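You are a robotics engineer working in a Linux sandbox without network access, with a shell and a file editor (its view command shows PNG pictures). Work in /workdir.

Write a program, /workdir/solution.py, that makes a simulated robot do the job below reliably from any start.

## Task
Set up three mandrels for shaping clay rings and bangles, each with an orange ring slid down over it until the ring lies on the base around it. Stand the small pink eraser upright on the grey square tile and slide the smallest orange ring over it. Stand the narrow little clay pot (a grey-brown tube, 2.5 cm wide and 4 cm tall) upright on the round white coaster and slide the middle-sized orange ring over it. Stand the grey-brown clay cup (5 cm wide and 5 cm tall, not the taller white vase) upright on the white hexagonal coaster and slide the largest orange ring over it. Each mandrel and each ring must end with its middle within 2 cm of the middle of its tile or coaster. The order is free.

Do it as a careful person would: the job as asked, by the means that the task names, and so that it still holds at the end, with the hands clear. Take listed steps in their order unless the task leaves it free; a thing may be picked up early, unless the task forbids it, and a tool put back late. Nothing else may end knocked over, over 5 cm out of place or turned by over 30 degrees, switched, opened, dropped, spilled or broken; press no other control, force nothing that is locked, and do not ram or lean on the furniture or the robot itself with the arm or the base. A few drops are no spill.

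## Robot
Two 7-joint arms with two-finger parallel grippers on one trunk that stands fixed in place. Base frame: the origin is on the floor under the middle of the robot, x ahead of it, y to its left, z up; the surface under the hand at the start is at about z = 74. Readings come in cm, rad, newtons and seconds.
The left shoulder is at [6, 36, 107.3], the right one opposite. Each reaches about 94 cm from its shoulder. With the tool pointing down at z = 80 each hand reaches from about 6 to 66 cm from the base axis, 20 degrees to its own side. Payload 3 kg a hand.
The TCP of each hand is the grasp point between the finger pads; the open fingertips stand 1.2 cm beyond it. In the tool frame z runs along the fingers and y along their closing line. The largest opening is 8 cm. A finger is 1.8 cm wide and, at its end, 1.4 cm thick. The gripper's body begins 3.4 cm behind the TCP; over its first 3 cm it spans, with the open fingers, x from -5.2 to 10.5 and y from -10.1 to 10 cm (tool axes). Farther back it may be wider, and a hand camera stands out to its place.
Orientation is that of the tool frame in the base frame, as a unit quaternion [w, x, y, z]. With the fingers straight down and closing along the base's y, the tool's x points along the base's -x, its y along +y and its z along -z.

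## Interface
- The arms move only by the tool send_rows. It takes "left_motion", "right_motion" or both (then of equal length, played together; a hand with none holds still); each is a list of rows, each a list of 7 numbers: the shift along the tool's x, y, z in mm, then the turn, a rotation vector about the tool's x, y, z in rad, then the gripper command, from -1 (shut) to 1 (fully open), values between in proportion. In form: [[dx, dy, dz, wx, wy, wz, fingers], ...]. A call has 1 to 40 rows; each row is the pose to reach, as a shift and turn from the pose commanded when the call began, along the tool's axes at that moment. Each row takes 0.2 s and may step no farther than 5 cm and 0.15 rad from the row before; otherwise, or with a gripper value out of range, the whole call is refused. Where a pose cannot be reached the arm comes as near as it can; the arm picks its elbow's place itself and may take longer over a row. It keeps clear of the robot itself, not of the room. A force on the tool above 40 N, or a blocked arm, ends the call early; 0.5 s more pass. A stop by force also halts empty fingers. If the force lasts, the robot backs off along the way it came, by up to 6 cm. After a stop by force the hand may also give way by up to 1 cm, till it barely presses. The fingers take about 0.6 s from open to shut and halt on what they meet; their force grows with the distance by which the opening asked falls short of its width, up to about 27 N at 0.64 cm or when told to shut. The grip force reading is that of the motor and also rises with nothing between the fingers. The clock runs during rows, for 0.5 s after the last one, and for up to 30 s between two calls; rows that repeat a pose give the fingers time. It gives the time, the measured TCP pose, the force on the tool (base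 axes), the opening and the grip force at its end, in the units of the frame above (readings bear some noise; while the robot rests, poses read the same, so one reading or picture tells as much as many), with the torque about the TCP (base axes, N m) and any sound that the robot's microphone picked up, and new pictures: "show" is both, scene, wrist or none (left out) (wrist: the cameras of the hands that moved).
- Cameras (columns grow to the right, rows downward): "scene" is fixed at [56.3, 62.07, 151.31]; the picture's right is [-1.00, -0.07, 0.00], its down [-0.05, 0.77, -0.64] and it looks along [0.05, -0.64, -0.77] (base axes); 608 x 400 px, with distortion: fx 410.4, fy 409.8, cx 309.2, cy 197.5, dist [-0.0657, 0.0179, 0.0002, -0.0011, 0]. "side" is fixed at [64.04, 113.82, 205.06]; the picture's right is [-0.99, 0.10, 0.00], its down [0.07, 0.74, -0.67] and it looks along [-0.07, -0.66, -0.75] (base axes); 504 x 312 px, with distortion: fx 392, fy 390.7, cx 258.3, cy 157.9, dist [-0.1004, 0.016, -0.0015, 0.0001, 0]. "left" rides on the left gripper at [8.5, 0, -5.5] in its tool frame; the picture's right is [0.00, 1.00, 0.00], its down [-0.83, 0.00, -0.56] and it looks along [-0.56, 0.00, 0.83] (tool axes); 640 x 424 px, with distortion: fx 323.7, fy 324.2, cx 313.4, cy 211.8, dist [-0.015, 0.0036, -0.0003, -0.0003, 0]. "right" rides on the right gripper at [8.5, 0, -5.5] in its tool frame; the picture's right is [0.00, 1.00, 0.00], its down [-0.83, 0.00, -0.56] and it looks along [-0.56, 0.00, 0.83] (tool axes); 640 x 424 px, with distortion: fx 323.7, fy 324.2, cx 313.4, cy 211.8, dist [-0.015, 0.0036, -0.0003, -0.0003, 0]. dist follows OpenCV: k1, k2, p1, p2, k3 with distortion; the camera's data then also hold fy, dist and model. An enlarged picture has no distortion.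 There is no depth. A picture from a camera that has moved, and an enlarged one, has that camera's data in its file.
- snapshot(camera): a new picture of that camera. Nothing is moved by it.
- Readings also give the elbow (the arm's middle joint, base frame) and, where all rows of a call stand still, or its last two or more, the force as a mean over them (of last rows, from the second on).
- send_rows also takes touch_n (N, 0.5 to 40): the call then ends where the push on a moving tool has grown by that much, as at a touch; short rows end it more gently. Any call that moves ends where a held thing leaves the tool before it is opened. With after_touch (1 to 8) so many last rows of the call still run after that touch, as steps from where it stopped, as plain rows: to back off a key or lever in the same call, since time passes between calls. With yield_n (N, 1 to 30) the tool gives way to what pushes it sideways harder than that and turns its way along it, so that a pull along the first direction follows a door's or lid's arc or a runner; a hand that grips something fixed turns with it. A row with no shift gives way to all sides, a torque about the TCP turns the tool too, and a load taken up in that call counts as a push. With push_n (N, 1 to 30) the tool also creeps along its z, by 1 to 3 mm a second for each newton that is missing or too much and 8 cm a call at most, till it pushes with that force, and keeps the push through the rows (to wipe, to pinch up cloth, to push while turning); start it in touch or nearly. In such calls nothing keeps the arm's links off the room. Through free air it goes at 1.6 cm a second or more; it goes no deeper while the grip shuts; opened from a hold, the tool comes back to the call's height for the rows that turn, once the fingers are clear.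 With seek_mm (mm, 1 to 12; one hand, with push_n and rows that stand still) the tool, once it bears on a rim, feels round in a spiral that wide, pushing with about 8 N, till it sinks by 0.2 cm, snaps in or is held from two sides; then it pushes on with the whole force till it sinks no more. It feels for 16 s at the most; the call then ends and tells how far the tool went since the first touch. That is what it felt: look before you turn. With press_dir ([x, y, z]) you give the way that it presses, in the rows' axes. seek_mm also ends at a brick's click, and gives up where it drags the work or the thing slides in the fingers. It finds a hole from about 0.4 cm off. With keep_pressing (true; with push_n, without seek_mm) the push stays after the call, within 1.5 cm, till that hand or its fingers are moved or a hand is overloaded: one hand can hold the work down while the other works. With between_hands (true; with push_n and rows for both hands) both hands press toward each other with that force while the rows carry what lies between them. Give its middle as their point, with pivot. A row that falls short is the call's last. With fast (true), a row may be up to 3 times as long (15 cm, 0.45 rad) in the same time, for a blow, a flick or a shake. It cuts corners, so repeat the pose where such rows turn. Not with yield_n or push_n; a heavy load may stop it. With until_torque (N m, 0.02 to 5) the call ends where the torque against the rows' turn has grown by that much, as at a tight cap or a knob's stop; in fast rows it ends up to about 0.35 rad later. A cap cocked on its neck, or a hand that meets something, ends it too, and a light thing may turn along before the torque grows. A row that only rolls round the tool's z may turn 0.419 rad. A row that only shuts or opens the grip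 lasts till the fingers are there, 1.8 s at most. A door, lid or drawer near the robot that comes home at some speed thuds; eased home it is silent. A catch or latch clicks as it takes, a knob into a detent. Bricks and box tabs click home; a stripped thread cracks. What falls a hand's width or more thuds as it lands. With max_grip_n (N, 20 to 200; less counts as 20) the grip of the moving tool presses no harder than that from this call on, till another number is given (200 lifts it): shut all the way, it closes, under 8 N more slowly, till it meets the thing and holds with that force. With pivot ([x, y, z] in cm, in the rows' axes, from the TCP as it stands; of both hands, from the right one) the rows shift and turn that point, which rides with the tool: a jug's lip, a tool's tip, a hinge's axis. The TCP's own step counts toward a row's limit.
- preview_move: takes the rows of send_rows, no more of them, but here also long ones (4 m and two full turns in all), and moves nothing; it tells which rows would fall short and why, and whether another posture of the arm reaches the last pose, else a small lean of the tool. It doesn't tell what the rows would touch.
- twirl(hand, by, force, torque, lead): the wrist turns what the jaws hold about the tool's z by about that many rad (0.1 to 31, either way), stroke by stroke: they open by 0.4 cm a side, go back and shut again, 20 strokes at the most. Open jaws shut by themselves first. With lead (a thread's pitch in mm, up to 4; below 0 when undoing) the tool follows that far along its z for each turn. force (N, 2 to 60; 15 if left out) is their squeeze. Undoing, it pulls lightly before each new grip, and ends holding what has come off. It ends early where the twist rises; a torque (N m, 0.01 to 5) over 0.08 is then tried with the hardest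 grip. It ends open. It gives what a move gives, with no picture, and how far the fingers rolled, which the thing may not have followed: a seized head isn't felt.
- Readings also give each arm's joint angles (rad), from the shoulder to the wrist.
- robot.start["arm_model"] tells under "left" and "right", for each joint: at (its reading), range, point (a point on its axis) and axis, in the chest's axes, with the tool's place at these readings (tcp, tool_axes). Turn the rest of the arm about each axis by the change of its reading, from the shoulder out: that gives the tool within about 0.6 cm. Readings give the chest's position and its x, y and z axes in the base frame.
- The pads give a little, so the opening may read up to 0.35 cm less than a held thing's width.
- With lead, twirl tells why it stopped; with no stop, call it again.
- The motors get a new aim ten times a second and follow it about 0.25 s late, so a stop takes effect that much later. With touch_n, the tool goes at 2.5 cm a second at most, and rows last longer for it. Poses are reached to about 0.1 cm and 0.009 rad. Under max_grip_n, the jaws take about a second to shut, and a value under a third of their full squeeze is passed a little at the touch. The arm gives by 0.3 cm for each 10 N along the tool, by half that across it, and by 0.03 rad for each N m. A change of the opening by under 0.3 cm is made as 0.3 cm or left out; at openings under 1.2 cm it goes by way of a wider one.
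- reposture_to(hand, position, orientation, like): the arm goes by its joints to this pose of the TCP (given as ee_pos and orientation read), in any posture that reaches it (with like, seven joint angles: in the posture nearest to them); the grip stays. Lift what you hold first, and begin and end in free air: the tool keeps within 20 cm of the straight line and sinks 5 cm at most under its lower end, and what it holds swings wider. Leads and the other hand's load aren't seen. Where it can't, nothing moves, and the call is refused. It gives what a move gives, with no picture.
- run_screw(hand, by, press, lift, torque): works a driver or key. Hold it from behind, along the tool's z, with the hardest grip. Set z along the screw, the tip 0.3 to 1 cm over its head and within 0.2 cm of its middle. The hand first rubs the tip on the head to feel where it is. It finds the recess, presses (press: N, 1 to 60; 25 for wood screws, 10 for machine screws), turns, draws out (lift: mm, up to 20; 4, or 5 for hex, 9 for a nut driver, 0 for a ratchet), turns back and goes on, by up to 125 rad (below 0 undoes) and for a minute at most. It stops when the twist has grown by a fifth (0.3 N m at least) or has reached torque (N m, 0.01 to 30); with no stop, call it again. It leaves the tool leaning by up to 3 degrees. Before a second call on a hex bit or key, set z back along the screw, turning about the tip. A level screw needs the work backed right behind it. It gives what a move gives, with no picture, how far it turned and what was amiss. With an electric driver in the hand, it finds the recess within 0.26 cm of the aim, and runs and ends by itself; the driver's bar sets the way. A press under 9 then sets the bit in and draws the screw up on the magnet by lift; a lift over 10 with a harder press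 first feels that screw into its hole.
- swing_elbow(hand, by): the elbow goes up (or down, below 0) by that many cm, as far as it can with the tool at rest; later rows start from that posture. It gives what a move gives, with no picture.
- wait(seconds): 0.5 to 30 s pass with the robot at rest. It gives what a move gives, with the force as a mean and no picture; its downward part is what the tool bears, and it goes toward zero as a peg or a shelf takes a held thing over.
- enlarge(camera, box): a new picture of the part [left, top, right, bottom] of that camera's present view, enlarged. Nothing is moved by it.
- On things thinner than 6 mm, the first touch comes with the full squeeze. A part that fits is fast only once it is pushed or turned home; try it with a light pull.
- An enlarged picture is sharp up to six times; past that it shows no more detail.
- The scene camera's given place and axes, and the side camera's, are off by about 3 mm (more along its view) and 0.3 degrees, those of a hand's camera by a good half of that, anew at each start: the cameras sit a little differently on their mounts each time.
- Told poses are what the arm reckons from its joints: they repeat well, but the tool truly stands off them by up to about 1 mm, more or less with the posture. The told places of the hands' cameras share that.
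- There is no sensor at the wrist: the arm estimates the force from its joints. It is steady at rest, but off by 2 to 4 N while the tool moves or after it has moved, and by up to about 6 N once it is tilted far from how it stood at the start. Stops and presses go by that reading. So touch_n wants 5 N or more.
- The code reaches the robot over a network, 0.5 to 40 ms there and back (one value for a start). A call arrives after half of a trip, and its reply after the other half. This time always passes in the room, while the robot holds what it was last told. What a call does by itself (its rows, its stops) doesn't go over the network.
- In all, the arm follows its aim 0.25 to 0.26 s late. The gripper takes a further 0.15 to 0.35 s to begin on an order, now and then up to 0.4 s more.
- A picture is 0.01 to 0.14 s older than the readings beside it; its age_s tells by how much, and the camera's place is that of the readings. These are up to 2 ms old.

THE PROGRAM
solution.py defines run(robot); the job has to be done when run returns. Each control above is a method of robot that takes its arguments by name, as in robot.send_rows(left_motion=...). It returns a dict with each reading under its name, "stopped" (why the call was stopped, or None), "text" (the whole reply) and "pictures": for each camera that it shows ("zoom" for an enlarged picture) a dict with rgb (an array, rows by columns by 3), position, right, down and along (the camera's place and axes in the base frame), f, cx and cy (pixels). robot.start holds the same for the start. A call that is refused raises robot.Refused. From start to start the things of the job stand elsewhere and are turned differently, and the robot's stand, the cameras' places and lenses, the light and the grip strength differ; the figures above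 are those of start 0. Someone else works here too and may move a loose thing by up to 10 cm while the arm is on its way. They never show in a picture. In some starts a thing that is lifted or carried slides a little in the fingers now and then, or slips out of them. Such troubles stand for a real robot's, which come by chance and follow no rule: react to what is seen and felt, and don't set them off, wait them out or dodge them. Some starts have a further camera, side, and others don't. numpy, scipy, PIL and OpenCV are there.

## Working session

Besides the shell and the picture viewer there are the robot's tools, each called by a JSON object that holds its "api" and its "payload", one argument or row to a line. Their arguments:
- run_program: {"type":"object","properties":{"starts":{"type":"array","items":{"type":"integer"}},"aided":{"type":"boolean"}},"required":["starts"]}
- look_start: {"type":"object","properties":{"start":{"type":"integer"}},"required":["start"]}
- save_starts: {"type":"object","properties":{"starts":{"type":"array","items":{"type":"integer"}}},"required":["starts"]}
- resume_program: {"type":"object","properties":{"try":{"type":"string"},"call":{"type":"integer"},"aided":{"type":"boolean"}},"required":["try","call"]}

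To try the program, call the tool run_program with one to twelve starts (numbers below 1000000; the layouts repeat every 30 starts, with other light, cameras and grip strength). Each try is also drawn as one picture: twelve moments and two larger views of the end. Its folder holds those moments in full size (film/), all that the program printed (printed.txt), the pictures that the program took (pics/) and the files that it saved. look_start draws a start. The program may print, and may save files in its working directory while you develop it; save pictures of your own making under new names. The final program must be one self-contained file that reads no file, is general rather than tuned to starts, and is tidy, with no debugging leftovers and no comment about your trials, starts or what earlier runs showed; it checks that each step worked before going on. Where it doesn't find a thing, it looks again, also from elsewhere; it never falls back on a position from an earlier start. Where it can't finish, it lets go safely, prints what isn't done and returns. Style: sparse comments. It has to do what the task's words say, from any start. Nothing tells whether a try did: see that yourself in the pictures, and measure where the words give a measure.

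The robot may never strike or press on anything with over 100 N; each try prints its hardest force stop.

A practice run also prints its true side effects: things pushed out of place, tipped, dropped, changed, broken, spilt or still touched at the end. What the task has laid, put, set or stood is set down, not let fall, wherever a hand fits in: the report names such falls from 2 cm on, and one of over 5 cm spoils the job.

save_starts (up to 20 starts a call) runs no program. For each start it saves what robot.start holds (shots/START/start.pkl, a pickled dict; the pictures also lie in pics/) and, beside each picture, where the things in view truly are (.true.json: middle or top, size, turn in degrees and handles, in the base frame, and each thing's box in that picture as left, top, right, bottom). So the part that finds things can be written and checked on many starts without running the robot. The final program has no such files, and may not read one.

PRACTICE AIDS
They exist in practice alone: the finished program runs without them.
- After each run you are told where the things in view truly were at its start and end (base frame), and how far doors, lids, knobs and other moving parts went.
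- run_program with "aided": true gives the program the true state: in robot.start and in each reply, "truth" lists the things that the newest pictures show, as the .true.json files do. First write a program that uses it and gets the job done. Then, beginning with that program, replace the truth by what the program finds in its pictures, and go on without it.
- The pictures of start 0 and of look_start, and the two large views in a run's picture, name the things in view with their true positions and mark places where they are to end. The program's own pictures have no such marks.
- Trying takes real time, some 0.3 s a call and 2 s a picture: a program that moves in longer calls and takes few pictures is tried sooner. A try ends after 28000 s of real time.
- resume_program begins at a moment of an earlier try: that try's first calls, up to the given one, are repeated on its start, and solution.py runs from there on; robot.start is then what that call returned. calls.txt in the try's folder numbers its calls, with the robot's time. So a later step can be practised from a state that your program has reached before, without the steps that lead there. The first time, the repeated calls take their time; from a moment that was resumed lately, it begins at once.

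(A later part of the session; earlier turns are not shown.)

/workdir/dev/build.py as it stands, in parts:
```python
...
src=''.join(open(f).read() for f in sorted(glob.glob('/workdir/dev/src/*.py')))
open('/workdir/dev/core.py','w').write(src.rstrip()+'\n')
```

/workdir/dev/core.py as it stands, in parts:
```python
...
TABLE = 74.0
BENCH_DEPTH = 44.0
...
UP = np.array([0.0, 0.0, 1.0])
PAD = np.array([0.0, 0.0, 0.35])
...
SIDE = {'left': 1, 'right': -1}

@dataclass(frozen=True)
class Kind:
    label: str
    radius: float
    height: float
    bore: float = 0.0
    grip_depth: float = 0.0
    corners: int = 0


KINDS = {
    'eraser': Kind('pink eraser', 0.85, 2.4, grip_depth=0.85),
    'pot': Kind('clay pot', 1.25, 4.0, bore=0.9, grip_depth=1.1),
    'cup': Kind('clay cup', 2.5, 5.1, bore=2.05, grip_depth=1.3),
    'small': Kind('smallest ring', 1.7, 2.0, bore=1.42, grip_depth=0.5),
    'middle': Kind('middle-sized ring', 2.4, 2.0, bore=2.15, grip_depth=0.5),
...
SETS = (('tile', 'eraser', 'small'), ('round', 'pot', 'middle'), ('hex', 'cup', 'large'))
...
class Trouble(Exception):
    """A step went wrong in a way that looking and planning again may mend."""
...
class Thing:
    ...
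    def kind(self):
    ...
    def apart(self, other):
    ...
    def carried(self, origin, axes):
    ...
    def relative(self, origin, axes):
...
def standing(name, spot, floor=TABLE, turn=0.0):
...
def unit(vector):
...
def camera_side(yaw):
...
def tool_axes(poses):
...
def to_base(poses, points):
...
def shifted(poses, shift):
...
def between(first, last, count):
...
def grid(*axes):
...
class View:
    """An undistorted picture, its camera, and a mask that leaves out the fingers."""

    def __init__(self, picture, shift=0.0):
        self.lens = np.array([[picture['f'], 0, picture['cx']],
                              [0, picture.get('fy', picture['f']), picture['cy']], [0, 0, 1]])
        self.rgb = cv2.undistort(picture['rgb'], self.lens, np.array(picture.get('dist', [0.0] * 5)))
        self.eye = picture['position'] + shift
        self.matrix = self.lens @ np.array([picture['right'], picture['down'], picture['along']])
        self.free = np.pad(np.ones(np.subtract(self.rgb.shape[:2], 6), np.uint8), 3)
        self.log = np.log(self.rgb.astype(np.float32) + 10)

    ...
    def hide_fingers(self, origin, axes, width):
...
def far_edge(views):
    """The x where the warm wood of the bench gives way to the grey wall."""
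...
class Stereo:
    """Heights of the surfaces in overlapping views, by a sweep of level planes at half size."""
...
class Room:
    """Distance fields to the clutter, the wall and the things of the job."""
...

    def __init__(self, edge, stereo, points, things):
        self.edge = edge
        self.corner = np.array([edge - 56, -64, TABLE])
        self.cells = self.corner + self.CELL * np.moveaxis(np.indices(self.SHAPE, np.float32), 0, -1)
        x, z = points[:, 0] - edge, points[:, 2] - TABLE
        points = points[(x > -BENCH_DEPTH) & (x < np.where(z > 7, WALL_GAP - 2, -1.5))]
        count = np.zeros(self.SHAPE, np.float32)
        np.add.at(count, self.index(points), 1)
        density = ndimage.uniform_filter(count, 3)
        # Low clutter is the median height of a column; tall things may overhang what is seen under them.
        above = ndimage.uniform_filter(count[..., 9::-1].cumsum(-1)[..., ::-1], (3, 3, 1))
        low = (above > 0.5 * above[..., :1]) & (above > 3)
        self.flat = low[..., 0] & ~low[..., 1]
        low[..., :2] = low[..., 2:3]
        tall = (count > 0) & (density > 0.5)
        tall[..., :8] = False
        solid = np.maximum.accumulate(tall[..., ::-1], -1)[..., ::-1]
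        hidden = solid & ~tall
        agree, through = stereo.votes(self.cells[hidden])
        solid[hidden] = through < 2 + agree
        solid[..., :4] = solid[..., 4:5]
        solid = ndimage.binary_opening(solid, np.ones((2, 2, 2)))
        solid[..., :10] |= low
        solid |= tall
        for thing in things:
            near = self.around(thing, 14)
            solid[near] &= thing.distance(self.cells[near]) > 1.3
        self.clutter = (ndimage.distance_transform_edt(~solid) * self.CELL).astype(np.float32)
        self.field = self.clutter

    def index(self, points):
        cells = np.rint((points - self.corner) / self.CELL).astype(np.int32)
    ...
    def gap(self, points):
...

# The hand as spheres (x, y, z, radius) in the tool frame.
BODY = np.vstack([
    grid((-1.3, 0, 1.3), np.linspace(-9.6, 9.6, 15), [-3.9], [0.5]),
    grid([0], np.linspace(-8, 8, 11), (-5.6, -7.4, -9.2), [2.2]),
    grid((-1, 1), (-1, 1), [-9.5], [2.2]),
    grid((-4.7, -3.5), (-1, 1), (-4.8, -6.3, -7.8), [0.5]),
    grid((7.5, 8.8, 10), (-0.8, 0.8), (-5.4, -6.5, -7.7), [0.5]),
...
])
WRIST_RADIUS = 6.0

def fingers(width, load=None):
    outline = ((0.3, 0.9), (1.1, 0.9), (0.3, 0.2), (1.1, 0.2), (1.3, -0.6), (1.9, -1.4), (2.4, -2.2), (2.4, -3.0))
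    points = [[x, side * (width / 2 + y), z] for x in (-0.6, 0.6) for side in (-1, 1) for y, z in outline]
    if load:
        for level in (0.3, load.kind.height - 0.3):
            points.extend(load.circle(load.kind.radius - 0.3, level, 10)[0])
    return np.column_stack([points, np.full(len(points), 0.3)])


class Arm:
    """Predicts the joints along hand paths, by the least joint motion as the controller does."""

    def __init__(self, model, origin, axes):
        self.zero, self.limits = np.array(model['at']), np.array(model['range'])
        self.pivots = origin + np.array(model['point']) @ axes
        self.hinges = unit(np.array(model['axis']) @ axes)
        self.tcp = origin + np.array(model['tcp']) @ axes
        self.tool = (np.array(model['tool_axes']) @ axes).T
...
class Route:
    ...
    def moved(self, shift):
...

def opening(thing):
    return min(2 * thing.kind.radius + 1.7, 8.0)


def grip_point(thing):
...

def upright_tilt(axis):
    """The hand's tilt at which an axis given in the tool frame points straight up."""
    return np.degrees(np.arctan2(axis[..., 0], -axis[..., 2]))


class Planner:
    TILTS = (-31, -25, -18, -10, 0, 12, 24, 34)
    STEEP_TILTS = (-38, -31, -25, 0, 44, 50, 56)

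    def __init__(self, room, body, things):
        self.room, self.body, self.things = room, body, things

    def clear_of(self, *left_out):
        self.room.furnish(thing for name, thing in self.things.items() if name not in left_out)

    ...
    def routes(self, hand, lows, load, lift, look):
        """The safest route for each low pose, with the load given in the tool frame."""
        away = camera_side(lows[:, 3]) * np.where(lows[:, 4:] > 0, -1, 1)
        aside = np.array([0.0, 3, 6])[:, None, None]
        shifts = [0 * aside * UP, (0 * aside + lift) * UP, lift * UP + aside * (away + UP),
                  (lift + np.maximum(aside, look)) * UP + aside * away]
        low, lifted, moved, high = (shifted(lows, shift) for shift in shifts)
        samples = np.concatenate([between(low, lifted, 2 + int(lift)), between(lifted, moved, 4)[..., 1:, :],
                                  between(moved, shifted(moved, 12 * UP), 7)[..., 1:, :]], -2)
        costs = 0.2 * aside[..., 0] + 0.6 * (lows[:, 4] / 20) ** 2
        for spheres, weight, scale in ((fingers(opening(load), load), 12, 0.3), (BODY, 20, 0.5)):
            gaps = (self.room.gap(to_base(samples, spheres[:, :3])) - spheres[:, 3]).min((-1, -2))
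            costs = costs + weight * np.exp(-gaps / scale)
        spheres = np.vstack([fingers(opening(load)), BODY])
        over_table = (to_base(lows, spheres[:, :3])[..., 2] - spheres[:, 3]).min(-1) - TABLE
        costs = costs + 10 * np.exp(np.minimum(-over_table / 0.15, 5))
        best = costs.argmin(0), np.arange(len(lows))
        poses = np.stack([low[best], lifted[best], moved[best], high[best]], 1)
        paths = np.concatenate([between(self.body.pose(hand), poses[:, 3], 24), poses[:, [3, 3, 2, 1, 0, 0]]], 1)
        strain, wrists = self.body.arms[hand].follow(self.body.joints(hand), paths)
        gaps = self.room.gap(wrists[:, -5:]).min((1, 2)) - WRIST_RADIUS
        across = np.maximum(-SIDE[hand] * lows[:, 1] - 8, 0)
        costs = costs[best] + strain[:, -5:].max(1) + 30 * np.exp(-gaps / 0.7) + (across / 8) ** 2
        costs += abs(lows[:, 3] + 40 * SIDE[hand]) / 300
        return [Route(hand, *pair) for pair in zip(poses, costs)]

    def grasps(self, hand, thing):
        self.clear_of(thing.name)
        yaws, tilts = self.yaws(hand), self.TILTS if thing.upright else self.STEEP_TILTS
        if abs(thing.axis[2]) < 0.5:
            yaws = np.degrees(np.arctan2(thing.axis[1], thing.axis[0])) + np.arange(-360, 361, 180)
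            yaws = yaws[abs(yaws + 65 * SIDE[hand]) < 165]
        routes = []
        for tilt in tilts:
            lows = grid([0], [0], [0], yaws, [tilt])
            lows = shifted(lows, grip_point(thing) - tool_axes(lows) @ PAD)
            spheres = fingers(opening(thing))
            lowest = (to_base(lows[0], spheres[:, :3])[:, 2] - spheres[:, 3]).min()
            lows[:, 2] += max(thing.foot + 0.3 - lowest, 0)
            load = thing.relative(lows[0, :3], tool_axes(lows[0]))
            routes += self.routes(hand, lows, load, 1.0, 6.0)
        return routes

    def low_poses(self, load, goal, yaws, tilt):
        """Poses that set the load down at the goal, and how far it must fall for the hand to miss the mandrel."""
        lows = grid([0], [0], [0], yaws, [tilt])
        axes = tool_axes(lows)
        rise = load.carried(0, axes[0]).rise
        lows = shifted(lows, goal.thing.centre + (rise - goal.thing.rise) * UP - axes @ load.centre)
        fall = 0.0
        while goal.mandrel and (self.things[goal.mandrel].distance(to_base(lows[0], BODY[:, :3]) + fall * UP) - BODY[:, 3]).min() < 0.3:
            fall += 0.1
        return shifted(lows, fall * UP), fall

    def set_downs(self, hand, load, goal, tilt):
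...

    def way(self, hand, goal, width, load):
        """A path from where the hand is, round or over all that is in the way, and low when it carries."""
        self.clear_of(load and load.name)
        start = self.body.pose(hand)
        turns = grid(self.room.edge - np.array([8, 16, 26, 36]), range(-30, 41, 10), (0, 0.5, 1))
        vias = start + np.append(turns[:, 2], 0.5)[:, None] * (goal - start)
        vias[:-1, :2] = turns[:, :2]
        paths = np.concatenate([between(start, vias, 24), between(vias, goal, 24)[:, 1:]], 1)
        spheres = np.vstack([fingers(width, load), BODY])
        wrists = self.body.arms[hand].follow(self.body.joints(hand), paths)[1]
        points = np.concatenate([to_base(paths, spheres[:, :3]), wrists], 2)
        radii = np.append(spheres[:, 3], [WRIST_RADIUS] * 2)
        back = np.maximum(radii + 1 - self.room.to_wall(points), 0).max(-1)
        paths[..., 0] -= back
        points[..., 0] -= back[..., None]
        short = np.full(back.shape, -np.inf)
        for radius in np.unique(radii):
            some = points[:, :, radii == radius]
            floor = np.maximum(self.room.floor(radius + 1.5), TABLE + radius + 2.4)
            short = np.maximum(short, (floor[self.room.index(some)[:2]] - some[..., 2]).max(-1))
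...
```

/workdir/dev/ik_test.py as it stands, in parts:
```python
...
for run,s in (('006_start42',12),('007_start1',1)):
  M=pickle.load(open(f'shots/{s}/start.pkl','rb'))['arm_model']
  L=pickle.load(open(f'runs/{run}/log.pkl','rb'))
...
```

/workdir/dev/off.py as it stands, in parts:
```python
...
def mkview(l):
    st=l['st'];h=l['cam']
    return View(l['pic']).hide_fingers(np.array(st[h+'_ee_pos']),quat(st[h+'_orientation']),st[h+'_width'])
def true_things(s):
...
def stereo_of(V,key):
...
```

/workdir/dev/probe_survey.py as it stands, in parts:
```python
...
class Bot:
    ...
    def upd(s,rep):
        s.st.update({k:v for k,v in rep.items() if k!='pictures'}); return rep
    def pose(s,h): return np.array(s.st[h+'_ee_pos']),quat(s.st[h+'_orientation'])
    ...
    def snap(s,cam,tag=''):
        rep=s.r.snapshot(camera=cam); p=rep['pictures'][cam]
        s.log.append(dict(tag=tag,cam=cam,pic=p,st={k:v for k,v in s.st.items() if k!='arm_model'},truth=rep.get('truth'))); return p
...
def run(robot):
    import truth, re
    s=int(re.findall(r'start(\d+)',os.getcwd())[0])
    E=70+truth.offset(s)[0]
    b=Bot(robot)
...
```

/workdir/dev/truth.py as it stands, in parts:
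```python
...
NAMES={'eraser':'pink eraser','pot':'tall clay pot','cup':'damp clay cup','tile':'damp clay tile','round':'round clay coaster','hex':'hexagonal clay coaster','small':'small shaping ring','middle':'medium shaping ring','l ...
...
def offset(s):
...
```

View /workdir/dev/m1.png

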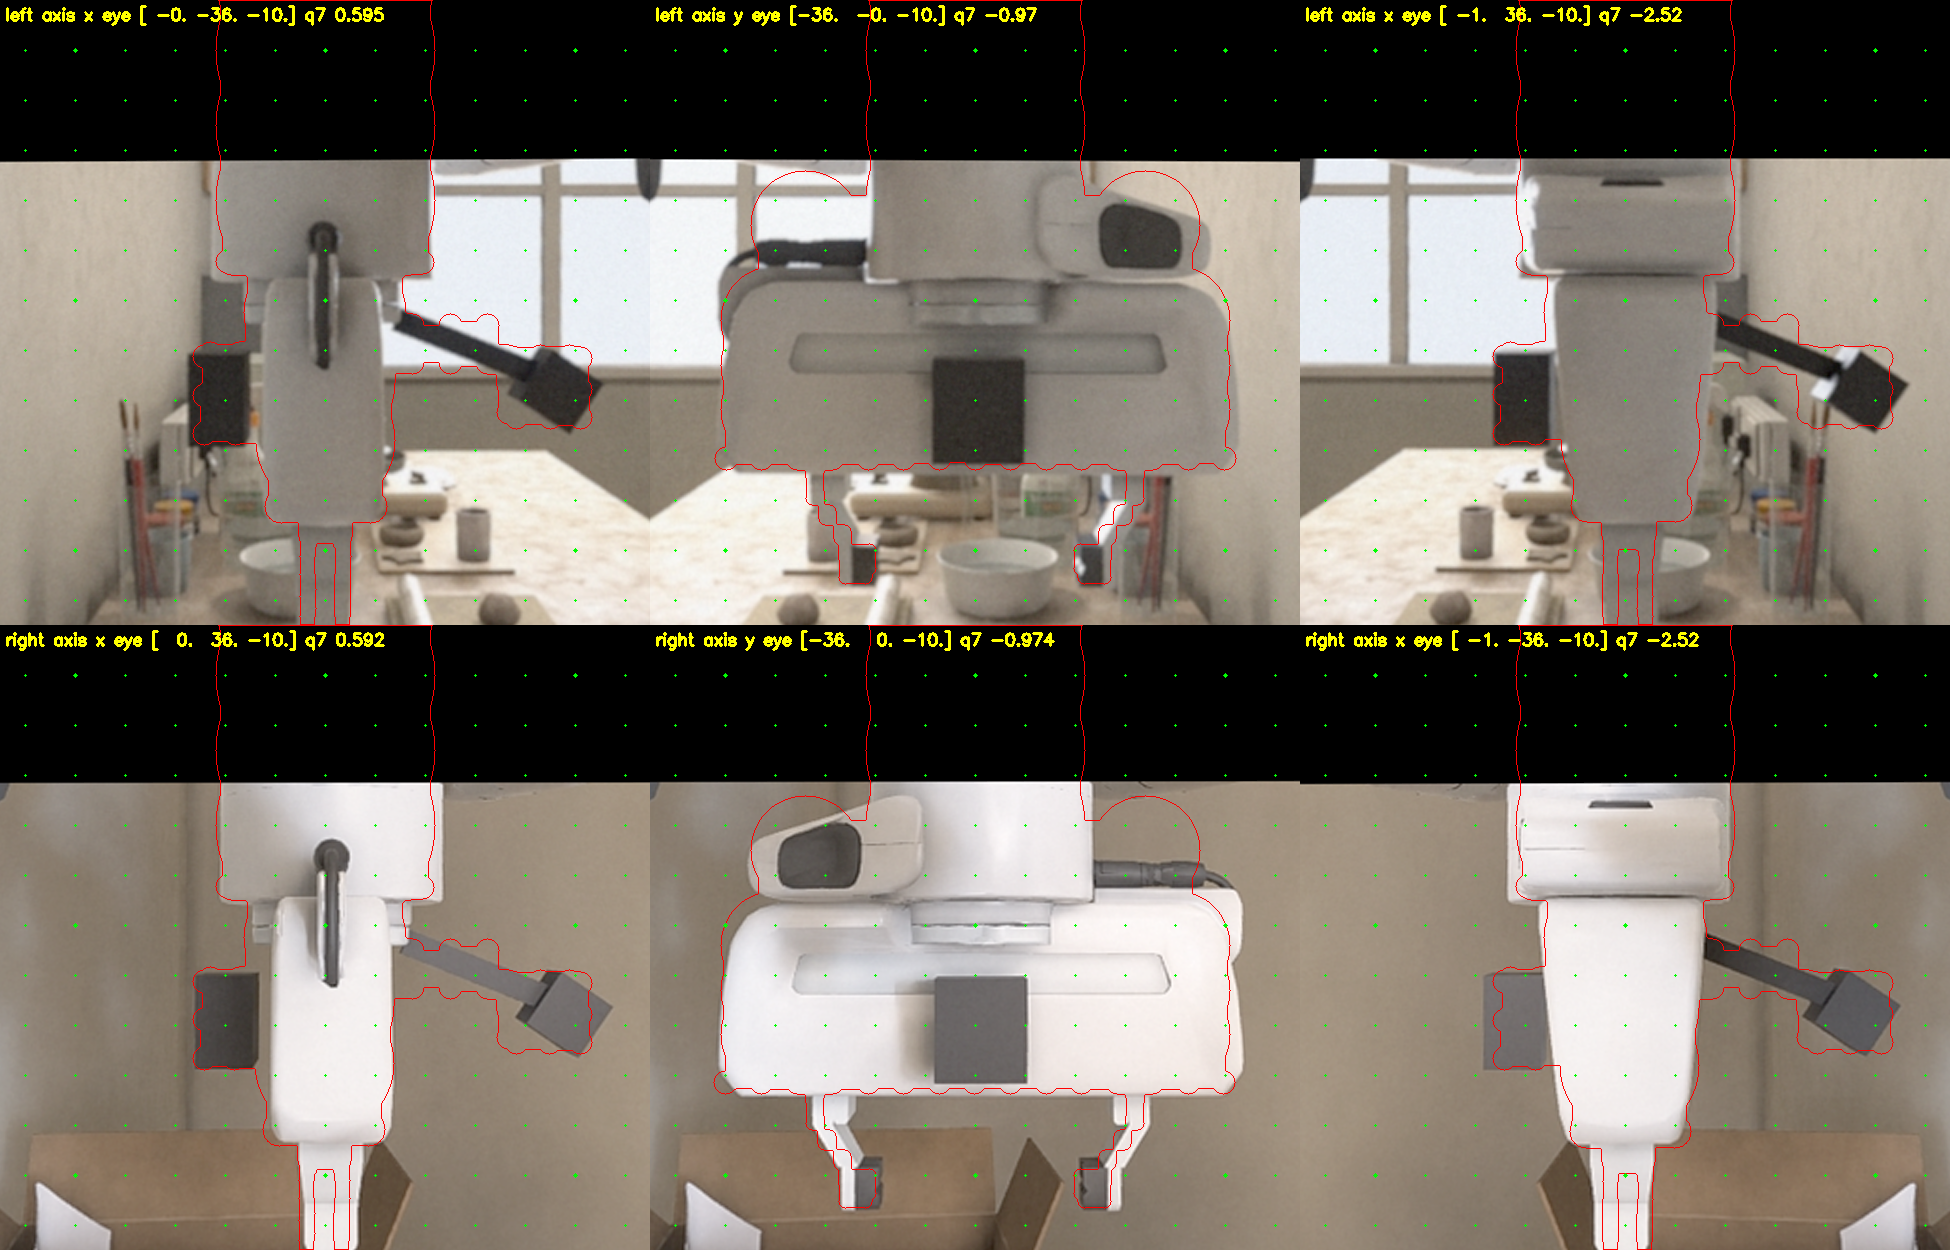

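```bash
cd /workdir/dev/src; python3 - <<'E'
p='d_arm.py'; s=open(p).read()
a=s.index("# The hand as"); b=s.index("WRIST_RADIUS")
s=s[:a]+'''# The left hand as spheres (x, y, z, radius) in the tool frame; the right one is its mirror image.
LEFT_HAND = np.vstack([
    grid((-1.3, 0, 1.3), np.linspace(-9.6, 9.6, 15), [-3.9], [0.5]),
    grid([0], np.linspace(-7.9, 7.9, 11), (-5.6, -7.3, -8.8), [2.2]),
    grid((-1, 1), (-1, 1), [-9.8], [2.2]),
    grid((-4.7, -3.5), (-1, 1), (-4.8, -6.3, -7.8), [0.5]),
    [(x, y, z, 0.5) for x, z in ((9.5, -5.3), (10.2, -6.5), (9, -7.4), (8.1, -6.1)) for y in (-0.8, 0.8)],
    [(x, 0, z, 0.5) for x, z in ((3.6, -9), (5, -8.3), (6.5, -7.5))],
    [(3.9 * np.cos(angle), 3.9 * np.sin(angle), -11.5, 0.5) for angle in np.radians(range(0, 360, 24))],
    grid((-1.3, 1.3), (4.5, 6.6), [-13], [2.2]),
    [(0, y, z, 0.5) for y, z in ((-5, -11.9), (-6.5, -11.9), (-8, -11.9), (-9.5, -11.1), (-9.7, -9.6))],
    grid([0], [0], (-14, -17, -20, -23, -26), [4.4]),
])
HAND_SHAPE = {hand: LEFT_HAND * [1, side, 1, 1] for hand, side in SIDE.items()}
'''+s[b:]
s=s.replace("((0.3, 0.9), (1.1, 0.9), (0.3, 0.2), (1.1, 0.2), (1.3, -0.6), (1.9, -1.4), (2.4, -2.2), (2.4, -3.0))","((0.3, 0.9), (1.1, 0.9), (0.3, 0.2), (1.1, 0.2), (1.3, -0.5), (1.8, -1.3), (2.3, -2.1), (2.3, -3.0))")
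s+='''class Body:
    """The robot's arms, grippers and hand cameras."""

    def __init__(self, robot):
        self.robot, self.state = robot, dict(robot.start)
        chest = np.array(self.state['chest position']), np.array(self.state['chest axes'])
        self.arms = {hand: Arm(self.state['arm_model'][hand], *chest) for hand in HANDS}
        self.yaw = dict.fromkeys(HANDS, 0.0)
        self.asked = dict.fromkeys(HANDS, 8.0)
        self.mount = {hand: (self.state['pictures'][hand]['position'] - self.tool(hand)[0]) @ self.tool(hand)[1] for hand in HANDS}

    def tool(self, hand):
        turn = Rotation.from_quat(np.roll(self.state[hand + '_orientation'], -1))
        return np.array(self.state[hand + '_ee_pos']), turn.as_matrix()

    def pose(self, hand):
        origin, axes = self.tool(hand)
        yaw = np.degrees(np.arctan2(-axes[0, 1], axes[1, 1]))
        return np.array([*origin, self.yaw[hand] + (yaw - self.yaw[hand] + 180) % 360 - 180, upright_tilt(axes[2])])

    def joints(self, hand):
        return np.array(self.state[hand + '_joint angles'])

    def width(self, hand):
        return self.state[hand + '_width']

    def rows(self, hand, poses):
        origin, axes = self.tool(hand)
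        turns = Rotation.from_matrix(axes.T @ tool_axes(poses)).as_rotvec()
        return np.column_stack([(poses[:, :3] - origin) @ axes * 10, turns, np.full(len(poses), self.asked[hand] / 4 - 1)]).tolist()

    def send(self, paths, **guard):
        reply = self.robot.send_rows(**{hand + '_motion': self.rows(hand, poses) for hand, poses in paths.items()}, **guard)
        self.state.update(reply)
        for hand, poses in paths.items():
            self.yaw[hand] = poses[np.linalg.norm(tool_axes(poses) - self.tool(hand)[1], axis=(1, 2)).argmin(), 3]
        return reply['stopped']

    def move(self, paths, speed=3.5, **guard):
        """Follows a list of poses with each hand named, resting at sharp corners. False if it is stopped."""
        paths = {hand: np.vstack([self.pose(hand), path]) for hand, path in paths.items()}
        steps = np.array([np.diff(path, axis=0) for path in paths.values()])
        lengths = np.linalg.norm(steps[..., :3], axis=-1)
        times = np.maximum(lengths / speed, np.linalg.norm(steps[..., 3:], axis=-1) / 7).max(0) + 1e-3
        bends = (unit(steps[:, 1:, :3]) * unit(steps[:, :-1, :3])).sum(-1)
        rests = np.append(1.5 * ((bends < 0.6) & (lengths[:, :-1] > 0.8)).any(0), 1.0) + 1e-3
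        clock = np.append(0, np.column_stack([times, rests]).cumsum())
        ticks = np.linspace(0, clock[-1], int(clock[-1]) + 2)[1:]
        for part in np.array_split(ticks, len(ticks) // 25 + 1):
            rows = {hand: np.column_stack([np.interp(part, clock, np.repeat(values, 2)[1:]) for values in path.T])
                    for hand, path in paths.items()}
            if self.send(rows, **guard):
                return False
            if any(np.linalg.norm(self.pose(hand)[:3] - poses[-1, :3]) > 0.8 for hand, poses in rows.items()):
                raise Trouble('an arm fell short')
        return True

    def grip(self, hand, width):
        self.asked[hand] = width
        self.send({hand: np.tile(self.pose(hand), (3, 1))})

    def view(self, hand, picture):
        origin, axes = self.tool(hand)
        return View(picture, origin + axes @ self.mount[hand]).hide_fingers(origin, axes, self.width(hand))

    def look(self, hand):
        return self.view(hand, self.robot.snapshot(camera=hand)['pictures'][hand])


'''
s=s.replace('''class Arm:''','''def upright_tilt(axis):
    """The hand's tilt at which an axis given in the tool frame points straight up."""
    return np.degrees(np.arctan2(axis[..., 0], -axis[..., 2]))


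class Arm:''')
open(p,'w').write(s)

p='b_view.py'; s=open(p).read()
s=s.replace("def __init__(self, picture, shift=0.0):","def __init__(self, picture, eye):").replace("self.eye = picture['position'] + shift","self.eye = eye")
open(p,'w').write(s)

p='c_room.py'; s=open(p).read()
s='''class Carton:
    """The open cardboard box, whose flaps overhang the bench."""
    SIZE = np.array([12.1, 6.8, 12.4])
    FLAP = 6.75
    FLAPS = (((0, 1, 0), 78), ((0, -1, 0), 26), ((-1, 0, 0), 22), ((1, 0, 0), 48))

    def __init__(self, x, y, turn):
        self.origin, self.axes = np.array([x, y, TABLE]), Rotation.from_euler('z', turn).as_matrix()
        self.flaps = []
        for out, angle in self.FLAPS:
            out, across, angle = np.array(out), np.cross(out, UP), np.radians(angle)
            along = out * np.sin(angle) + UP * np.cos(angle)
            middle = out * (self.SIZE - 0.15) + UP * (self.SIZE[2] - 0.3 * abs(out[0])) + along * self.FLAP / 2
            axes = self.axes @ np.column_stack([along, across, np.cross(along, across)])
            self.flaps.append((self.origin + self.axes @ middle, axes, np.array([self.FLAP / 2, abs(across) @ self.SIZE - 0.15, 0.15])))

    def distance(self, points):
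        slabs = [(self.origin, self.axes, self.SIZE)] + self.flaps
        return np.min([np.linalg.norm(np.maximum(abs((points - middle) @ axes) - half, 0), axis=-1) for middle, axes, half in slabs], 0)

    def flap_points(self, count):
        spread = grid(np.linspace(-1, 1, count), np.linspace(-1, 1, count), [0])
        return [middle + spread * half @ axes.T for middle, axes, half in self.flaps]


'''+s
s=s.replace("def __init__(self, edge, stereo, points, things):","def __init__(self, edge, stereo, points, carton, things):")
s=s.replace("""        count = np.zeros(self.SHAPE""","""        if carton:
            points = points[carton.distance(points) > np.where(points[:, 2] > TABLE + 7, 3.0, 0.5)]
        count = np.zeros(self.SHAPE""")
s=s.replace("""        self.field = self.clutter

""","""        if carton:
            self.clutter = np.minimum(self.clutter, carton.distance(self.cells), dtype=np.float32)
        self.field = self.clutter

""")
open(p,'w').write(s)

p='e_plan.py'; s=open(p).read()
a=s.index("def upright_tilt"); b=s.index("class Planner"); s=s[:a]+s[b:]
a=s.index("@dataclass\nclass Goal"); b=s.index("def opening")
s=s[:a]+'''@dataclass
class Goal:
    """Where a thing is to go: round a mandrel, off the middle of a base, or to a spot on the bench."""
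    base: str = None
    mandrel: str = None
    spot: np.ndarray = field(default_factory=lambda: np.zeros(2))

    def point(self, things):
        if not self.base:
            return np.append(self.spot, TABLE)
        return np.append(things[self.mandrel or self.base].centre[:2] + self.spot, things[self.base].top)


'''+s[b:]
s=s.replace("""        aside = np.array([0.0, 3, 6])[:, None, None]
        shifts = [0 * aside * UP, (0 * aside + lift) * UP, lift * UP + aside * (away + UP),
                  (lift + np.maximum(aside, look)) * UP + aside * away]
""","""        aside = np.array([0.0, 3, 5.5])[:, None, None]
        shifts = [0 * aside * UP, (0 * aside + lift) * UP, lift * UP + aside * (away + 0.35 * UP), (lift + look) * UP + aside * away]
""")
s=s.replace("""(BODY, 20, 0.5)):
            gaps = (self.room.gap(to_base(samples, spheres[:, :3])) - spheres[:, 3]).min((-1, -2))
            costs = costs + weight * np.exp(-gaps / scale)
        spheres = np.vstack([fingers(opening(load)), BODY])""","""(HAND_SHAPE[hand], 20, 0.45)):
            gaps = self.room.gap(to_base(samples, spheres[:, :3])) - spheres[:, 3]
            costs = costs + weight * np.exp(np.minimum(-gaps.min((-1, -2)) / scale, 6)) + (gaps < 0).sum((-1, -2))
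        spheres = np.vstack([fingers(opening(load)), HAND_SHAPE[hand]])""")
s=s.replace("""        rise = load.carried(0, axes[0]).rise
        lows = shifted(lows, goal.thing.centre + (rise - goal.thing.rise) * UP - axes @ load.centre)
        fall = 0.0
        while goal.mandrel and (self.things[goal.mandrel].distance(to_base(lows[0], BODY[:, :3]) + fall * UP) - BODY[:, 3]).min() < 0.3:
""","""        lows = shifted(lows, goal.point(self.things) + load.carried(0, axes[0]).rise * UP - axes @ load.centre)
        fall, spheres = 0.0, to_base(lows[0], LEFT_HAND[:, :3])
        while goal.mandrel and (self.things[goal.mandrel].distance(spheres + fall * UP) - LEFT_HAND[:, 3]).min() < 0.3:
""")
s=s.replace("spheres = np.vstack([fingers(width, load), BODY])","spheres = np.vstack([fingers(width, load), HAND_SHAPE[hand]])")
s=s.replace("TILTS = (-31, -25, -18, -10, 0, 12, 24, 34)","TILTS = (-34, -30, -24, -17, -9, 0, 12, 24, 34)")
s=s.replace("    def way(self",'''    def best_set_down(self, hand, load, goal):
        exact = upright_tilt(load.axis)
        tilts = np.unique(np.clip(exact + np.array([-8, -4, 0, 4, 8]), -42, 62))
        return cheapest(route for tilt in tilts for route in self.set_downs(hand, load, goal, tilt))

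    def transfer(self, thing, goal):
        """The grasp from which the thing is brought to the goal most safely, and the cost of both ends."""
        best = None, np.inf
        for hand in HANDS:
            for grasp in sorted(self.grasps(hand, thing), key=lambda route: route.cost):
                if grasp.cost < best[1]:
                    load = thing.relative(grasp.poses[0, :3], tool_axes(grasp.poses[0]))
                    tilt = np.clip(upright_tilt(load.axis), -38, 58)
                    cost = grasp.cost + cheapest(self.set_downs(hand, load, goal, tilt)).cost
                    if cost < best[1]:
                        best = grasp, cost
        return best

    def mandrel_goal(self, base, mandrel, ring):
        """Off the middle of the base where that leaves the hand more room to bring the ring."""
        slack = {'tile': 1.2, 'round': 1.0, 'hex': 0.4}[base]
        goals, costs = [], []
        for spot in np.vstack([[0, 0], slack * camera_side(np.arange(0.0, 360, 45))[:, :2]]):
            goals.append(Goal(base, spot=spot))
            point = goals[-1].point(self.things)
            after = Planner(self.room, self.body, {**self.things, mandrel: standing(mandrel, point, point[2])})
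            costs.append(min(cheapest(after.set_downs(hand, held(ring, tilt), Goal(base, mandrel), tilt)).cost
                             for hand in HANDS for tilt in (-30, -17, 0, 24)) + spot @ spot)
            if costs[0] < 2.5:
                break
        return goals[np.argmin(costs)]

    def free_spot(self, name):
        """A bare, roomy place on the bench that both hands reach."""
        self.clear_of(name)
        spots = self.room.cells[:, :, 2]
        space = np.minimum(self.room.field[:, :, 2], ndimage.distance_transform_edt(self.room.flat) * self.room.CELL + 1.5)
        worth = (np.minimum(space - KINDS[name].radius, 3) + 0.3 * np.minimum(self.room.field[:, :, 16], 14)
                 - np.linalg.norm(spots[..., :2] - [min(self.room.edge - 22, 52), 0], axis=-1) ** 2 / 200)
        return Goal(spot=spots.reshape(-1, 3)[worth.argmax(), :2])

    def way(self''')
s=s.replace("""            routes += self.routes(hand, lows, load, 1.0, 6.0)
""","""            routes.append(cheapest(self.routes(hand, lows, load, 1.0, 6.0)))
""")
s=s.replace("class Planner:",'''def held(name, tilt):
    """An upright thing in the tool frame, as it is gripped at this tilt."""
    thing, axes = standing(name, (0, 0)), tool_axes(np.array([0, 0, 0, 0, tilt], float))
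    return thing.relative(grip_point(thing) - axes @ PAD, axes)


def cheapest(routes):
    return min(routes, key=lambda route: route.cost)


class Planner:''')
open(p,'w').write(s)
E
cat > f_job.py <<'E'
class Lost(Trouble):
    def __init__(self, name):
        super().__init__(f'the {KINDS[name].label} is not where it was')
        self.name = name


class Job:
    MAX_STEPS = 30
    GOOD, BAD = 14.0, 90.0

    def __init__(self, robot):
        self.body = Body(robot)
        self.things = {}
        self.planner = None
        self.hand, self.load, self.exit = None, None, None

    def sweep(self, edge):
        """Three rows of pictures from high over the bench, the last with the hands turned round."""
        rows = ((29, 0, 34, ((33, -9), (20, -21), (6, -33))), (18, 0, 26, ((9, -28), (23, -15), (36, -3))),
                (14, 180, 34, ((31, -8), (17, -19), (4, -31))))
        views = []
        for back, turn, tilt, stops in rows:
            if turn:
                self.body.move({hand: [[edge - 18, y, TABLE + 30, -SIDE[hand] * yaw, 0] for yaw in (0, turn)]
                                for hand, y in zip(HANDS, (30, -15))}, 4.5)
            for stop in stops:
                self.body.move({hand: [[edge - back, y, TABLE + 30, -SIDE[hand] * turn, tilt]] for hand, y in zip(HANDS, stop)}, 4.5)
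                views += [self.body.look(hand) for hand in HANDS]
        self.body.move({hand: [[edge - 22, 30 * SIDE[hand], TABLE + 30, -SIDE[hand] * turn, 0], self.rest(hand)] for hand in HANDS}, 4.5)
        return views

    @staticmethod
    def rest(hand):
        return np.array([30, 48 * SIDE[hand], TABLE + 32, -20 * SIDE[hand], 0.0])

    def survey(self):
        edge = far_edge([self.body.view(hand, self.body.state['pictures'][hand]) for hand in HANDS])
        views = self.sweep(edge)
        stereo = Stereo(views)
        points = stereo.points(edge - BENCH_DEPTH)
        self.things.update(find_all(views, edge))
        self.planner = Planner(Room(edge, stereo, points, find_carton(views, points), self.things.values()), self.body, self.things)

    def travel(self, hand, goal):
        for other in HANDS:
            if other != hand and np.linalg.norm(self.body.pose(other) - self.rest(other)) > 5:
                self.glide(other, self.rest(other))
        self.glide(hand, goal)

    def glide(self, hand, goal):
        path = self.planner.way(hand, goal, max(self.body.width(hand), self.body.asked[hand]), self.load)
        if not self.body.move({hand: path}, 2.2 if self.load else 3.5):
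            raise Trouble('the hand was stopped on its way')

    def creep(self, poses):
        return self.body.move({self.hand: poses}, 1.0, touch_n=9)

    def back_out(self):
        """Leaves a grasp or a set-down the way the hand came in."""
        poses, self.exit = self.exit, None
        if poses is not None:
            here = self.body.pose(self.hand)
            passed = np.linalg.norm(poses[:, :3] - here[:3], axis=1).argmin()
            ahead = poses[passed + (poses[passed, 2] < here[2] + 0.1):]
            if len(ahead):
                self.body.move({self.hand: ahead}, 1.5)

    def sight(self, name, views, reach=1.2):
        seen = locate(self.things[name], views, reach)
        if seen is None:
            raise Lost(name)
        shift = seen.centre - self.things[name].centre
        self.things[name] = seen
        return shift

    def look_in_hand(self):
        view = self.body.look(self.hand)
        if self.holds():
            self.load = measure_load(self.load, view, *self.body.tool(self.hand))
        else:
            raise Trouble('it slipped out of the fingers')
        return view

    def holds(self):
        return abs(self.body.width(self.hand) - 2 * self.load.kind.radius) < 0.6

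    def pick(self, name, route):
        hand = self.hand = route.hand
        self.body.asked[hand] = opening(self.things[name])
        self.travel(hand, route.poses[3])
        views = [self.body.look(hand)]
        route = route.moved(self.sight(name, views))
        self.exit = route.poses
        if not self.creep(route.poses[2::-1]):
            raise Trouble('the hand met something on its way down')
        self.sight(name, [self.body.look(hand)], 0.6)
        self.body.grip(hand, 0.0)
        self.load = self.things[name].relative(*self.body.tool(hand))
        self.look_in_hand()
        self.exit = route.poses[:3]
        self.back_out()

    def aim(self, route, goal):
        """The route again, from a new look at the load and at what it goes on."""
        view = self.look_in_hand()
        if goal.base:
            self.sight(goal.mandrel or goal.base, [view])
        low = self.planner.low_poses(self.load, goal, [route.poses[0, 3]], route.poses[0, 4])[0][0]
        return route.moved((low - route.poses[0])[:3])

    def put(self, goal):
        hand, name = self.hand, self.load.name
        route = self.planner.best_set_down(hand, self.load, goal)
        self.travel(hand, route.poses[3])
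        route = self.aim(route, goal)
        self.exit = route.poses
        if not self.creep(route.poses[2:0:-1]):
            raise Trouble('the hand met something on its way down')
        route = self.aim(route, goal)
        self.exit = route.poses
        self.body.move({hand: route.poses[1:2]})
        _, fall = self.planner.low_poses(self.load, goal, [route.poses[0, 3]], route.poses[0, 4])
        self.creep([shifted(route.poses[0], (0 if fall else -0.3) * UP)])
        self.look_in_hand()
        there = self.load.carried(*self.body.tool(hand))
        if there.foot > goal.point(self.things)[2] + fall + 0.5:
            raise Trouble('it did not go all the way down')
        self.body.grip(hand, opening(there))
        self.things[name], self.load = standing(name, there.centre, goal.point(self.things)[2]), None
        self.back_out()
        self.sight(name, [self.body.look(hand)])

    def on_base(self, name, base):
        thing, base = self.things[name], self.things[base]
        return thing.upright and thing.apart(base) < 1.8 and abs(thing.foot - base.top) < 0.35

    def open_steps(self):
        for base, mandrel, ring in SETS:
            if not self.on_base(mandrel, base):
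                yield mandrel, self.planner.mandrel_goal(base, mandrel, ring)
            elif not self.on_base(ring, base):
                yield ring, Goal(base, mandrel)

    def choose(self):
        """The first open step that is easy, else the least hard one; by way of a free spot if that is safer."""
        options = []
        for name, goal in self.open_steps():
            thing = self.things[name]
            grasp, cost = self.planner.transfer(thing, goal)
            if cost > self.GOOD:
                spot = self.planner.free_spot(name)
                if np.linalg.norm(spot.spot - thing.centre[:2]) > 3:
                    first, first_cost = self.planner.transfer(thing, spot)
                    total = first_cost + self.planner.transfer(standing(name, spot.spot), goal)[1] + 4
                    if total < cost:
                        grasp, goal, cost = first, spot, total
            options.append((max(cost, self.GOOD), name, grasp, goal))
            if cost <= self.GOOD:
                break
        return min(options, key=lambda option: option[0], default=None)

    def do(self):
        self.survey()
        for _ in range(self.MAX_STEPS):
            step = self.choose()
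            if step is None:
                break
            _, name, grasp, goal = step
            try:
                self.pick(name, grasp)
                self.put(goal)
            except Trouble as trouble:
                self.recover(trouble)
        self.glide(self.hand, self.rest(self.hand))

    def recover(self, trouble):
        raise trouble


def run(robot):
    Job(robot).do()
E
cd /workdir; cat > dev/harness.py <<'E'
import sys,os,re,pickle,time,traceback,importlib.util,numpy as np
sys.path.insert(0,'/workdir/dev')
from truth import NAMES,offset
class Rec:
    def __init__(s,robot):
        s.r=robot; s.start=robot.start; s.Refused=robot.Refused; s.st={k:v for k,v in robot.start.items() if k!='pictures'}; s.log=[]; s.T={}; s.n=0; s.f=open('log.txt','w'); s.tag='start'; s.job=None
        s.see(robot.start)
        for c,p in robot.start['pictures'].items():
            if c in('left','right'): s.log.append(dict(tag='start',cam=c,pic=p,st=dict(s.st),truth=dict(s.T)))
    def say(s,*a): print(f"[{s.n} {s.st['t']:.0f}s]",*a,file=s.f,flush=True)
    def see(s,rep):
        inv={v:k for k,v in NAMES.items()}; s.fresh=set()
        for t in rep.get('truth') or []:
            if t['name'] in inv:
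                n=inv[t['name']]; o=s.T.get(n); s.fresh.add(n)
                held=s.job and s.job.load and s.job.load.name==n
                if o and not held and np.linalg.norm(np.subtract(o['centre'],t['centre']))>.25 and not o.get('held'): s.say('TRUTH MOVED',n,o['centre'],'->',t['centre'],'tilt',t['tilt'],'yaw',o['yaw'],t['yaw'])
                s.T[n]=dict(t,held=bool(held))
    def __getattr__(s,name):
        f=getattr(s.r,name)
        def call(**kw):
            rep=f(**kw); s.n+=1
            s.st.update({k:v for k,v in rep.items() if k not in('pictures','truth','arm_model')})
            if name=='snapshot':
                s.see(rep); c=kw['camera']; j=s.job
                s.log.append(dict(tag=s.tag,n=s.n,cam=c,pic=rep['pictures'][c],st={k:v for k,v in s.st.items() if k not in('arm_model','text','truth')},truth=dict(s.T),fresh=set(s.fresh),
                    load=j and j.load and vars(j.load).copy(),things=j and {k:vars(v).copy() for k,v in j.things.items()}))
            extra=[l for l in rep.get('text','').split('\n') if ': [' not in l and not re.match(r'(t|left_\w+|right_\w+|truth|pictures?|stops so far):',l)] if name!='snapshot' else []
            if extra: s.say(name,s.tag,{k:v for k,v in kw.items() if 'motion' not in k},' | '.join(extra)[:260])
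            return rep
        return call
def fmt(x):
    if isinstance(x,np.ndarray): return str(np.round(x,2).tolist())
    if isinstance(x,float): return f'{x:.2f}'
    if isinstance(x,(tuple,list)): return '('+', '.join(fmt(y) for y in x[:5])+')'
    n=type(x).__name__
    if n=='Thing': return f'{x.name}@{fmt(x.centre)}'+('' if x.axis[2]>.9999 else f' ax{fmt(x.axis)}')
    if n=='Route': return f'{x.hand} {fmt(x.poses[0])} aside {np.linalg.norm(x.poses[2,:2]-x.poses[0,:2]):.0f} cost {x.cost:.1f}'
    if n=='Goal': return f'goal({x.base},{x.mandrel},{fmt(x.spot)})'
    if n=='View': return 'view'
    return str(x)
def trace(rec,owner,name,tag=False,show=True):
    if not hasattr(owner,name): return
    f=getattr(owner,name)
    def g(*a,**k):
        old=rec.tag; args=[x for x in a if type(x).__name__ not in('Job','Planner','Body')]
        if tag: rec.tag=name; rec.say('>',name,*map(fmt,args))
        try: r=f(*a,**k)
        finally: rec.tag=old
        if show and not tag: rec.say('  ',name,*map(fmt,args[:1]),'->',fmt(r))
        return r
    setattr(owner,name,g)
def go(robot,patch=None):
    spec=importlib.util.spec_from_file_location('core','/workdir/dev/core.py'); core=importlib.util.module_from_spec(spec); sys.modules['core']=core; spec.loader.exec_module(core)
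    rec=Rec(robot); rec.seed=int(re.findall(r'start(\d+)',os.getcwd())[0])
    init=core.Job.__init__
    def init2(self,r): init(self,r); rec.job=self
    core.Job.__init__=init2
    if patch: patch(core,rec)
    for n in('sweep','pick','put','recover','search','inspect'): trace(rec,core.Job,n,True)
    for n in('locate','measure_load','find'): trace(rec,core,n)
    trace(rec,core.Planner,'best_set_down')
    try: core.run(rec); rec.say('END')
    except Exception as e: rec.say('CRASH',traceback.format_exc()); print('CRASH',repr(e))
    finally: pickle.dump(rec.log,open('log.pkl','wb'))
def aided(core,rec):
    def thing(n):
        t=rec.T[NAMES and n]; th=core.Thing(n,np.array(t['centre'],float),turn=np.radians(t['yaw']))
        if t['tilt']>20: rec.say('TILTED',t); raise RuntimeError('tilted '+n)
        if not t['held']: th.centre[2]=(74 if th.foot<74.4 else 74.7)+th.kind.height/2
        return th
    core.find_all=lambda views,edge:{n:thing(n) for n in NAMES}
    core.find_carton=lambda v,p:core.Carton(*(np.array([54.9,-32.7])+offset(rec.seed)),np.radians(6.1))
    def locate(g,views,reach):
        t=thing(g.name); return t if t.apart(g)<reach else None
    core.locate=locate
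    def measure(load,view,o,a):
        t=rec.T[load.name]; c=(np.array(t['centre'])-o)@a
        if np.linalg.norm(c-load.centre)>.2 or t['tilt']>2: rec.say('SLID',load.name,fmt(c-load.centre),'tilt',t['tilt'],'width',rec.st[rec.job.hand+'_width'])
        return core.replace(load,centre=c) if np.linalg.norm(c-load.centre)>.12 else load
    core.measure_load=measure
    def recover(self,tr):
        rec.say('TROUBLE',tr); print('TROUBLE',tr); self.troubles=getattr(self,'troubles',0)+1
        if self.troubles>4: raise tr
        if self.load and not self.holds(): self.load=None; self.body.asked[self.hand]=8.
        self.back_out(); self.body.look(self.hand)
        p=self.body.pose(self.hand); p[2]=max(p[2],94); p[4]=p[4] if self.load else 15; self.glide(self.hand,p); self.body.look(self.hand)
        rec.snapshot(camera='scene')
        for n in NAMES:
            if not(self.load and self.load.name==n): rec.T[n]['held']=False; self.things[n]=thing(n)
        if self.load: self.put(self.planner.free_spot(self.load.name))
    core.Job.recover=recover
E
cat > solution.py <<'E'
import sys; sys.path.insert(0,'/workdir/dev')
import harness
def run(robot): harness.go(robot,harness.aided)
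E
python3 - <<'E'
p='/workdir/dev/off.py'; s=open(p).read()
s=s.replace("return View(l['pic']).hide","return View(l['pic'],l['pic']['position']).hide")
open(p,'w').write(s)
E
cat > dev/t_plan.py <<'E'
from off import *
import copy
from harness import fmt
class FakeBody:
    def __init__(s,seed):
        st=pickle.load(open(f'shots/{seed%30}/start.pkl','rb'))
        s.arms={h:Arm(st['arm_model'][h],np.array(st['chest position']),np.array(st['chest axes'])) for h in HANDS}
        s.q={h:np.array(st[h+'_joint angles']) for h in HANDS}; s.p={h:np.r_[st[h+'_ee_pos'],0,0] for h in HANDS}
    def pose(s,h): return s.p[h]
    def joints(s,h): return s.q[h]
def carton(s): return Carton(*(np.array([54.9,-32.7])+offset(s)),np.radians(6.1))
def room_of(s,T):
    L=pickle.load(open(f'runs/006_start{s}/log.pkl','rb'))
    V=[mkview(l) for l in L if l['tag']=='top']; E=70+offset(s)[0]; S=stereo_of(V,s)
    return Room(E,S,S.points(E-BENCH_DEPTH),carton(s),T.values())
R0=room_of(30,true_things(30))
def moved_room(s):
    d=offset(s)-offset(30); R=copy.copy(R0); R.edge=R0.edge+d[0]; R.corner=R0.corner+np.r_[d,0]; R.cells=R0.cells+np.r_[d,0]; return R
def gaps(P,route,load):
    S=np.concatenate([between(a,b,6) for a,b in zip(route.poses,route.poses[1:])])
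    return [round(float((P.room.gap(to_base(S,x[:,:3]))-x[:,3]).min()),1) for x in(fingers(opening(load),load),HAND_SHAPE[route.hand])]
if __name__=='__main__':
  for s in map(int,sys.argv[1:]):
    T=true_things(s); J=Job.__new__(Job); J.things=T; P=J.planner=Planner(moved_room(s),FakeBody(s),T); t=time.time(); order=[]
    for i in range(12):
        st=J.choose()
        if st is None: break
        c,n,g,goal=st; load=T[n].relative(g.poses[0,:3],tool_axes(g.poses[0])); d=P.best_set_down(g.hand,load,goal); a2=gaps(P,d,load); P.clear_of(n); a=gaps(P,g,load)
        k=lambda x:round(np.linalg.norm(x.poses[2,:2]-x.poses[0,:2])); order.append(n+g.hand[0].upper())
        if g.cost+d.cost>9 or not goal.base: print(f'{s:2} {n:7}{g.hand:6}tilt {g.poses[0,4]:4.0f} pick {g.cost:5.1f} yaw {g.poses[0,3]:5.0f} k{k(g)} {a} | put {d.cost:5.1f} yaw {d.poses[0,3]:5.0f} k{k(d)} {a2} {fmt(goal)}')
        p=goal.point(T); T[n]=standing(n,p,p[2])
    if len(order)!=6 or order[0][0]!='e' or time.time()-t>15: print(s,order,f'{time.time()-t:.0f}s')
E
python3 dev/t_plan.py 0 1 4 5 6 7 8 9 10 11 12 13 15 > /tmp/o1 2>&1 & sleep 1; python3 dev/t_plan.py 16 17 18 19 20 21 22 23 24 25 26 27 28 29 > /tmp/o2 2>&1; wait; cat /tmp/o1 /tmp/o2
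```

```text
 7 small  right tilt  -24 pick   5.8 yaw   -40 k5 [2.2, 1.4] | put   6.4 yaw   -60 k3 [2.6, 1.5] goal(tile,eraser,[0.0, 0.0])
 8 eraser left  tilt  -24 pick  13.1 yaw   -90 k6 [0.1, 0.9] | put   1.4 yaw   -70 k0 [6.5, 2.0] goal(tile,None,[0.0, 0.0])
8 ['potL', 'middleL', 'cupL', 'largeL', 'eraserL', 'smallL'] 18s
10 cup    left  tilt   -9 pick   9.6 yaw   -20 k0 [2.1, 2.0] | put   0.2 yaw   -40 k0 [5.8, 3.1] goal(hex,None,[0.0, 0.0])
11 eraser left  tilt  -34 pick   7.6 yaw   -90 k6 [1.8, 1.0] | put   4.6 yaw   -50 k5 [5.5, 1.4] goal(tile,None,[-0.85, 0.85])
12 large  left  tilt  -30 pick   3.4 yaw   -50 k6 [0.9, 2.0] | put   6.4 yaw  -100 k3 [0.8, 1.2] goal(hex,cup,[0.0, 0.0])
12 eraser left  tilt  -17 pick  20.4 yaw   -20 k3 [0.1, 0.7] | put   7.1 yaw   -90 k3 [6.0, 0.6] goal(tile,None,[0.0, 1.2])
12 small  left  tilt  -30 pick   4.1 yaw   -50 k0 [1.1, 1.3] | put   7.4 yaw   -90 k3 [5.2, 1.0] goal(tile,eraser,[0.0, 0.0])
12 ['potR', 'middleL', 'cupL', 'largeL', 'eraserL', 'smallL'] 37s
13 eraser left  tilt  -24 pick  12.3 yaw   -20 k0 [3.1, 1.4] | put   3.3 yaw   -80 k3 [4.7, 1.5] goal(tile,None,[0.0, 0.0])
13 ['potL', 'middleL', 'cupL', 'largeL', 'eraserL', 'smallL'] 33s
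17 eraser left  tilt  -34 pick  19.9 yaw  -100 k3 [-0.0, 0.8] | put   4.1 yaw   -70 k3 [5.9, 1.7] goal(tile,None,[0.0, 0.0])
17 ['potL', 'middleL', 'cupR', 'largeL', 'eraserL', 'smallL'] 32s
21 eraser left  tilt   -9 pick  12.5 yaw   -10 k3 [4.2, 1.8] | put   0.8 yaw   -70 k0 [6.1, 2.2] goal(tile,None,[0.0, 0.0])
25 eraser left  tilt  -34 pick  10.9 yaw   -40 k5 [1.0, 0.5] | put   3.0 yaw   -80 k3 [3.2, 2.1] goal(tile,None,[0.0, 1.2])
25 small  left  tilt  -34 pick   6.3 yaw   -20 k3 [2.0, 0.9] | put   4.5 yaw   -80 k3 [2.9, 1.1] goal(tile,eraser,[0.0, 0.0])
29 eraser left  tilt  -34 pick   7.2 yaw   -50 k5 [0.5, 1.7] | put   3.7 yaw   -90 k3 [3.0, 2.6] goal(tile,None,[0.0, 1.2])
```

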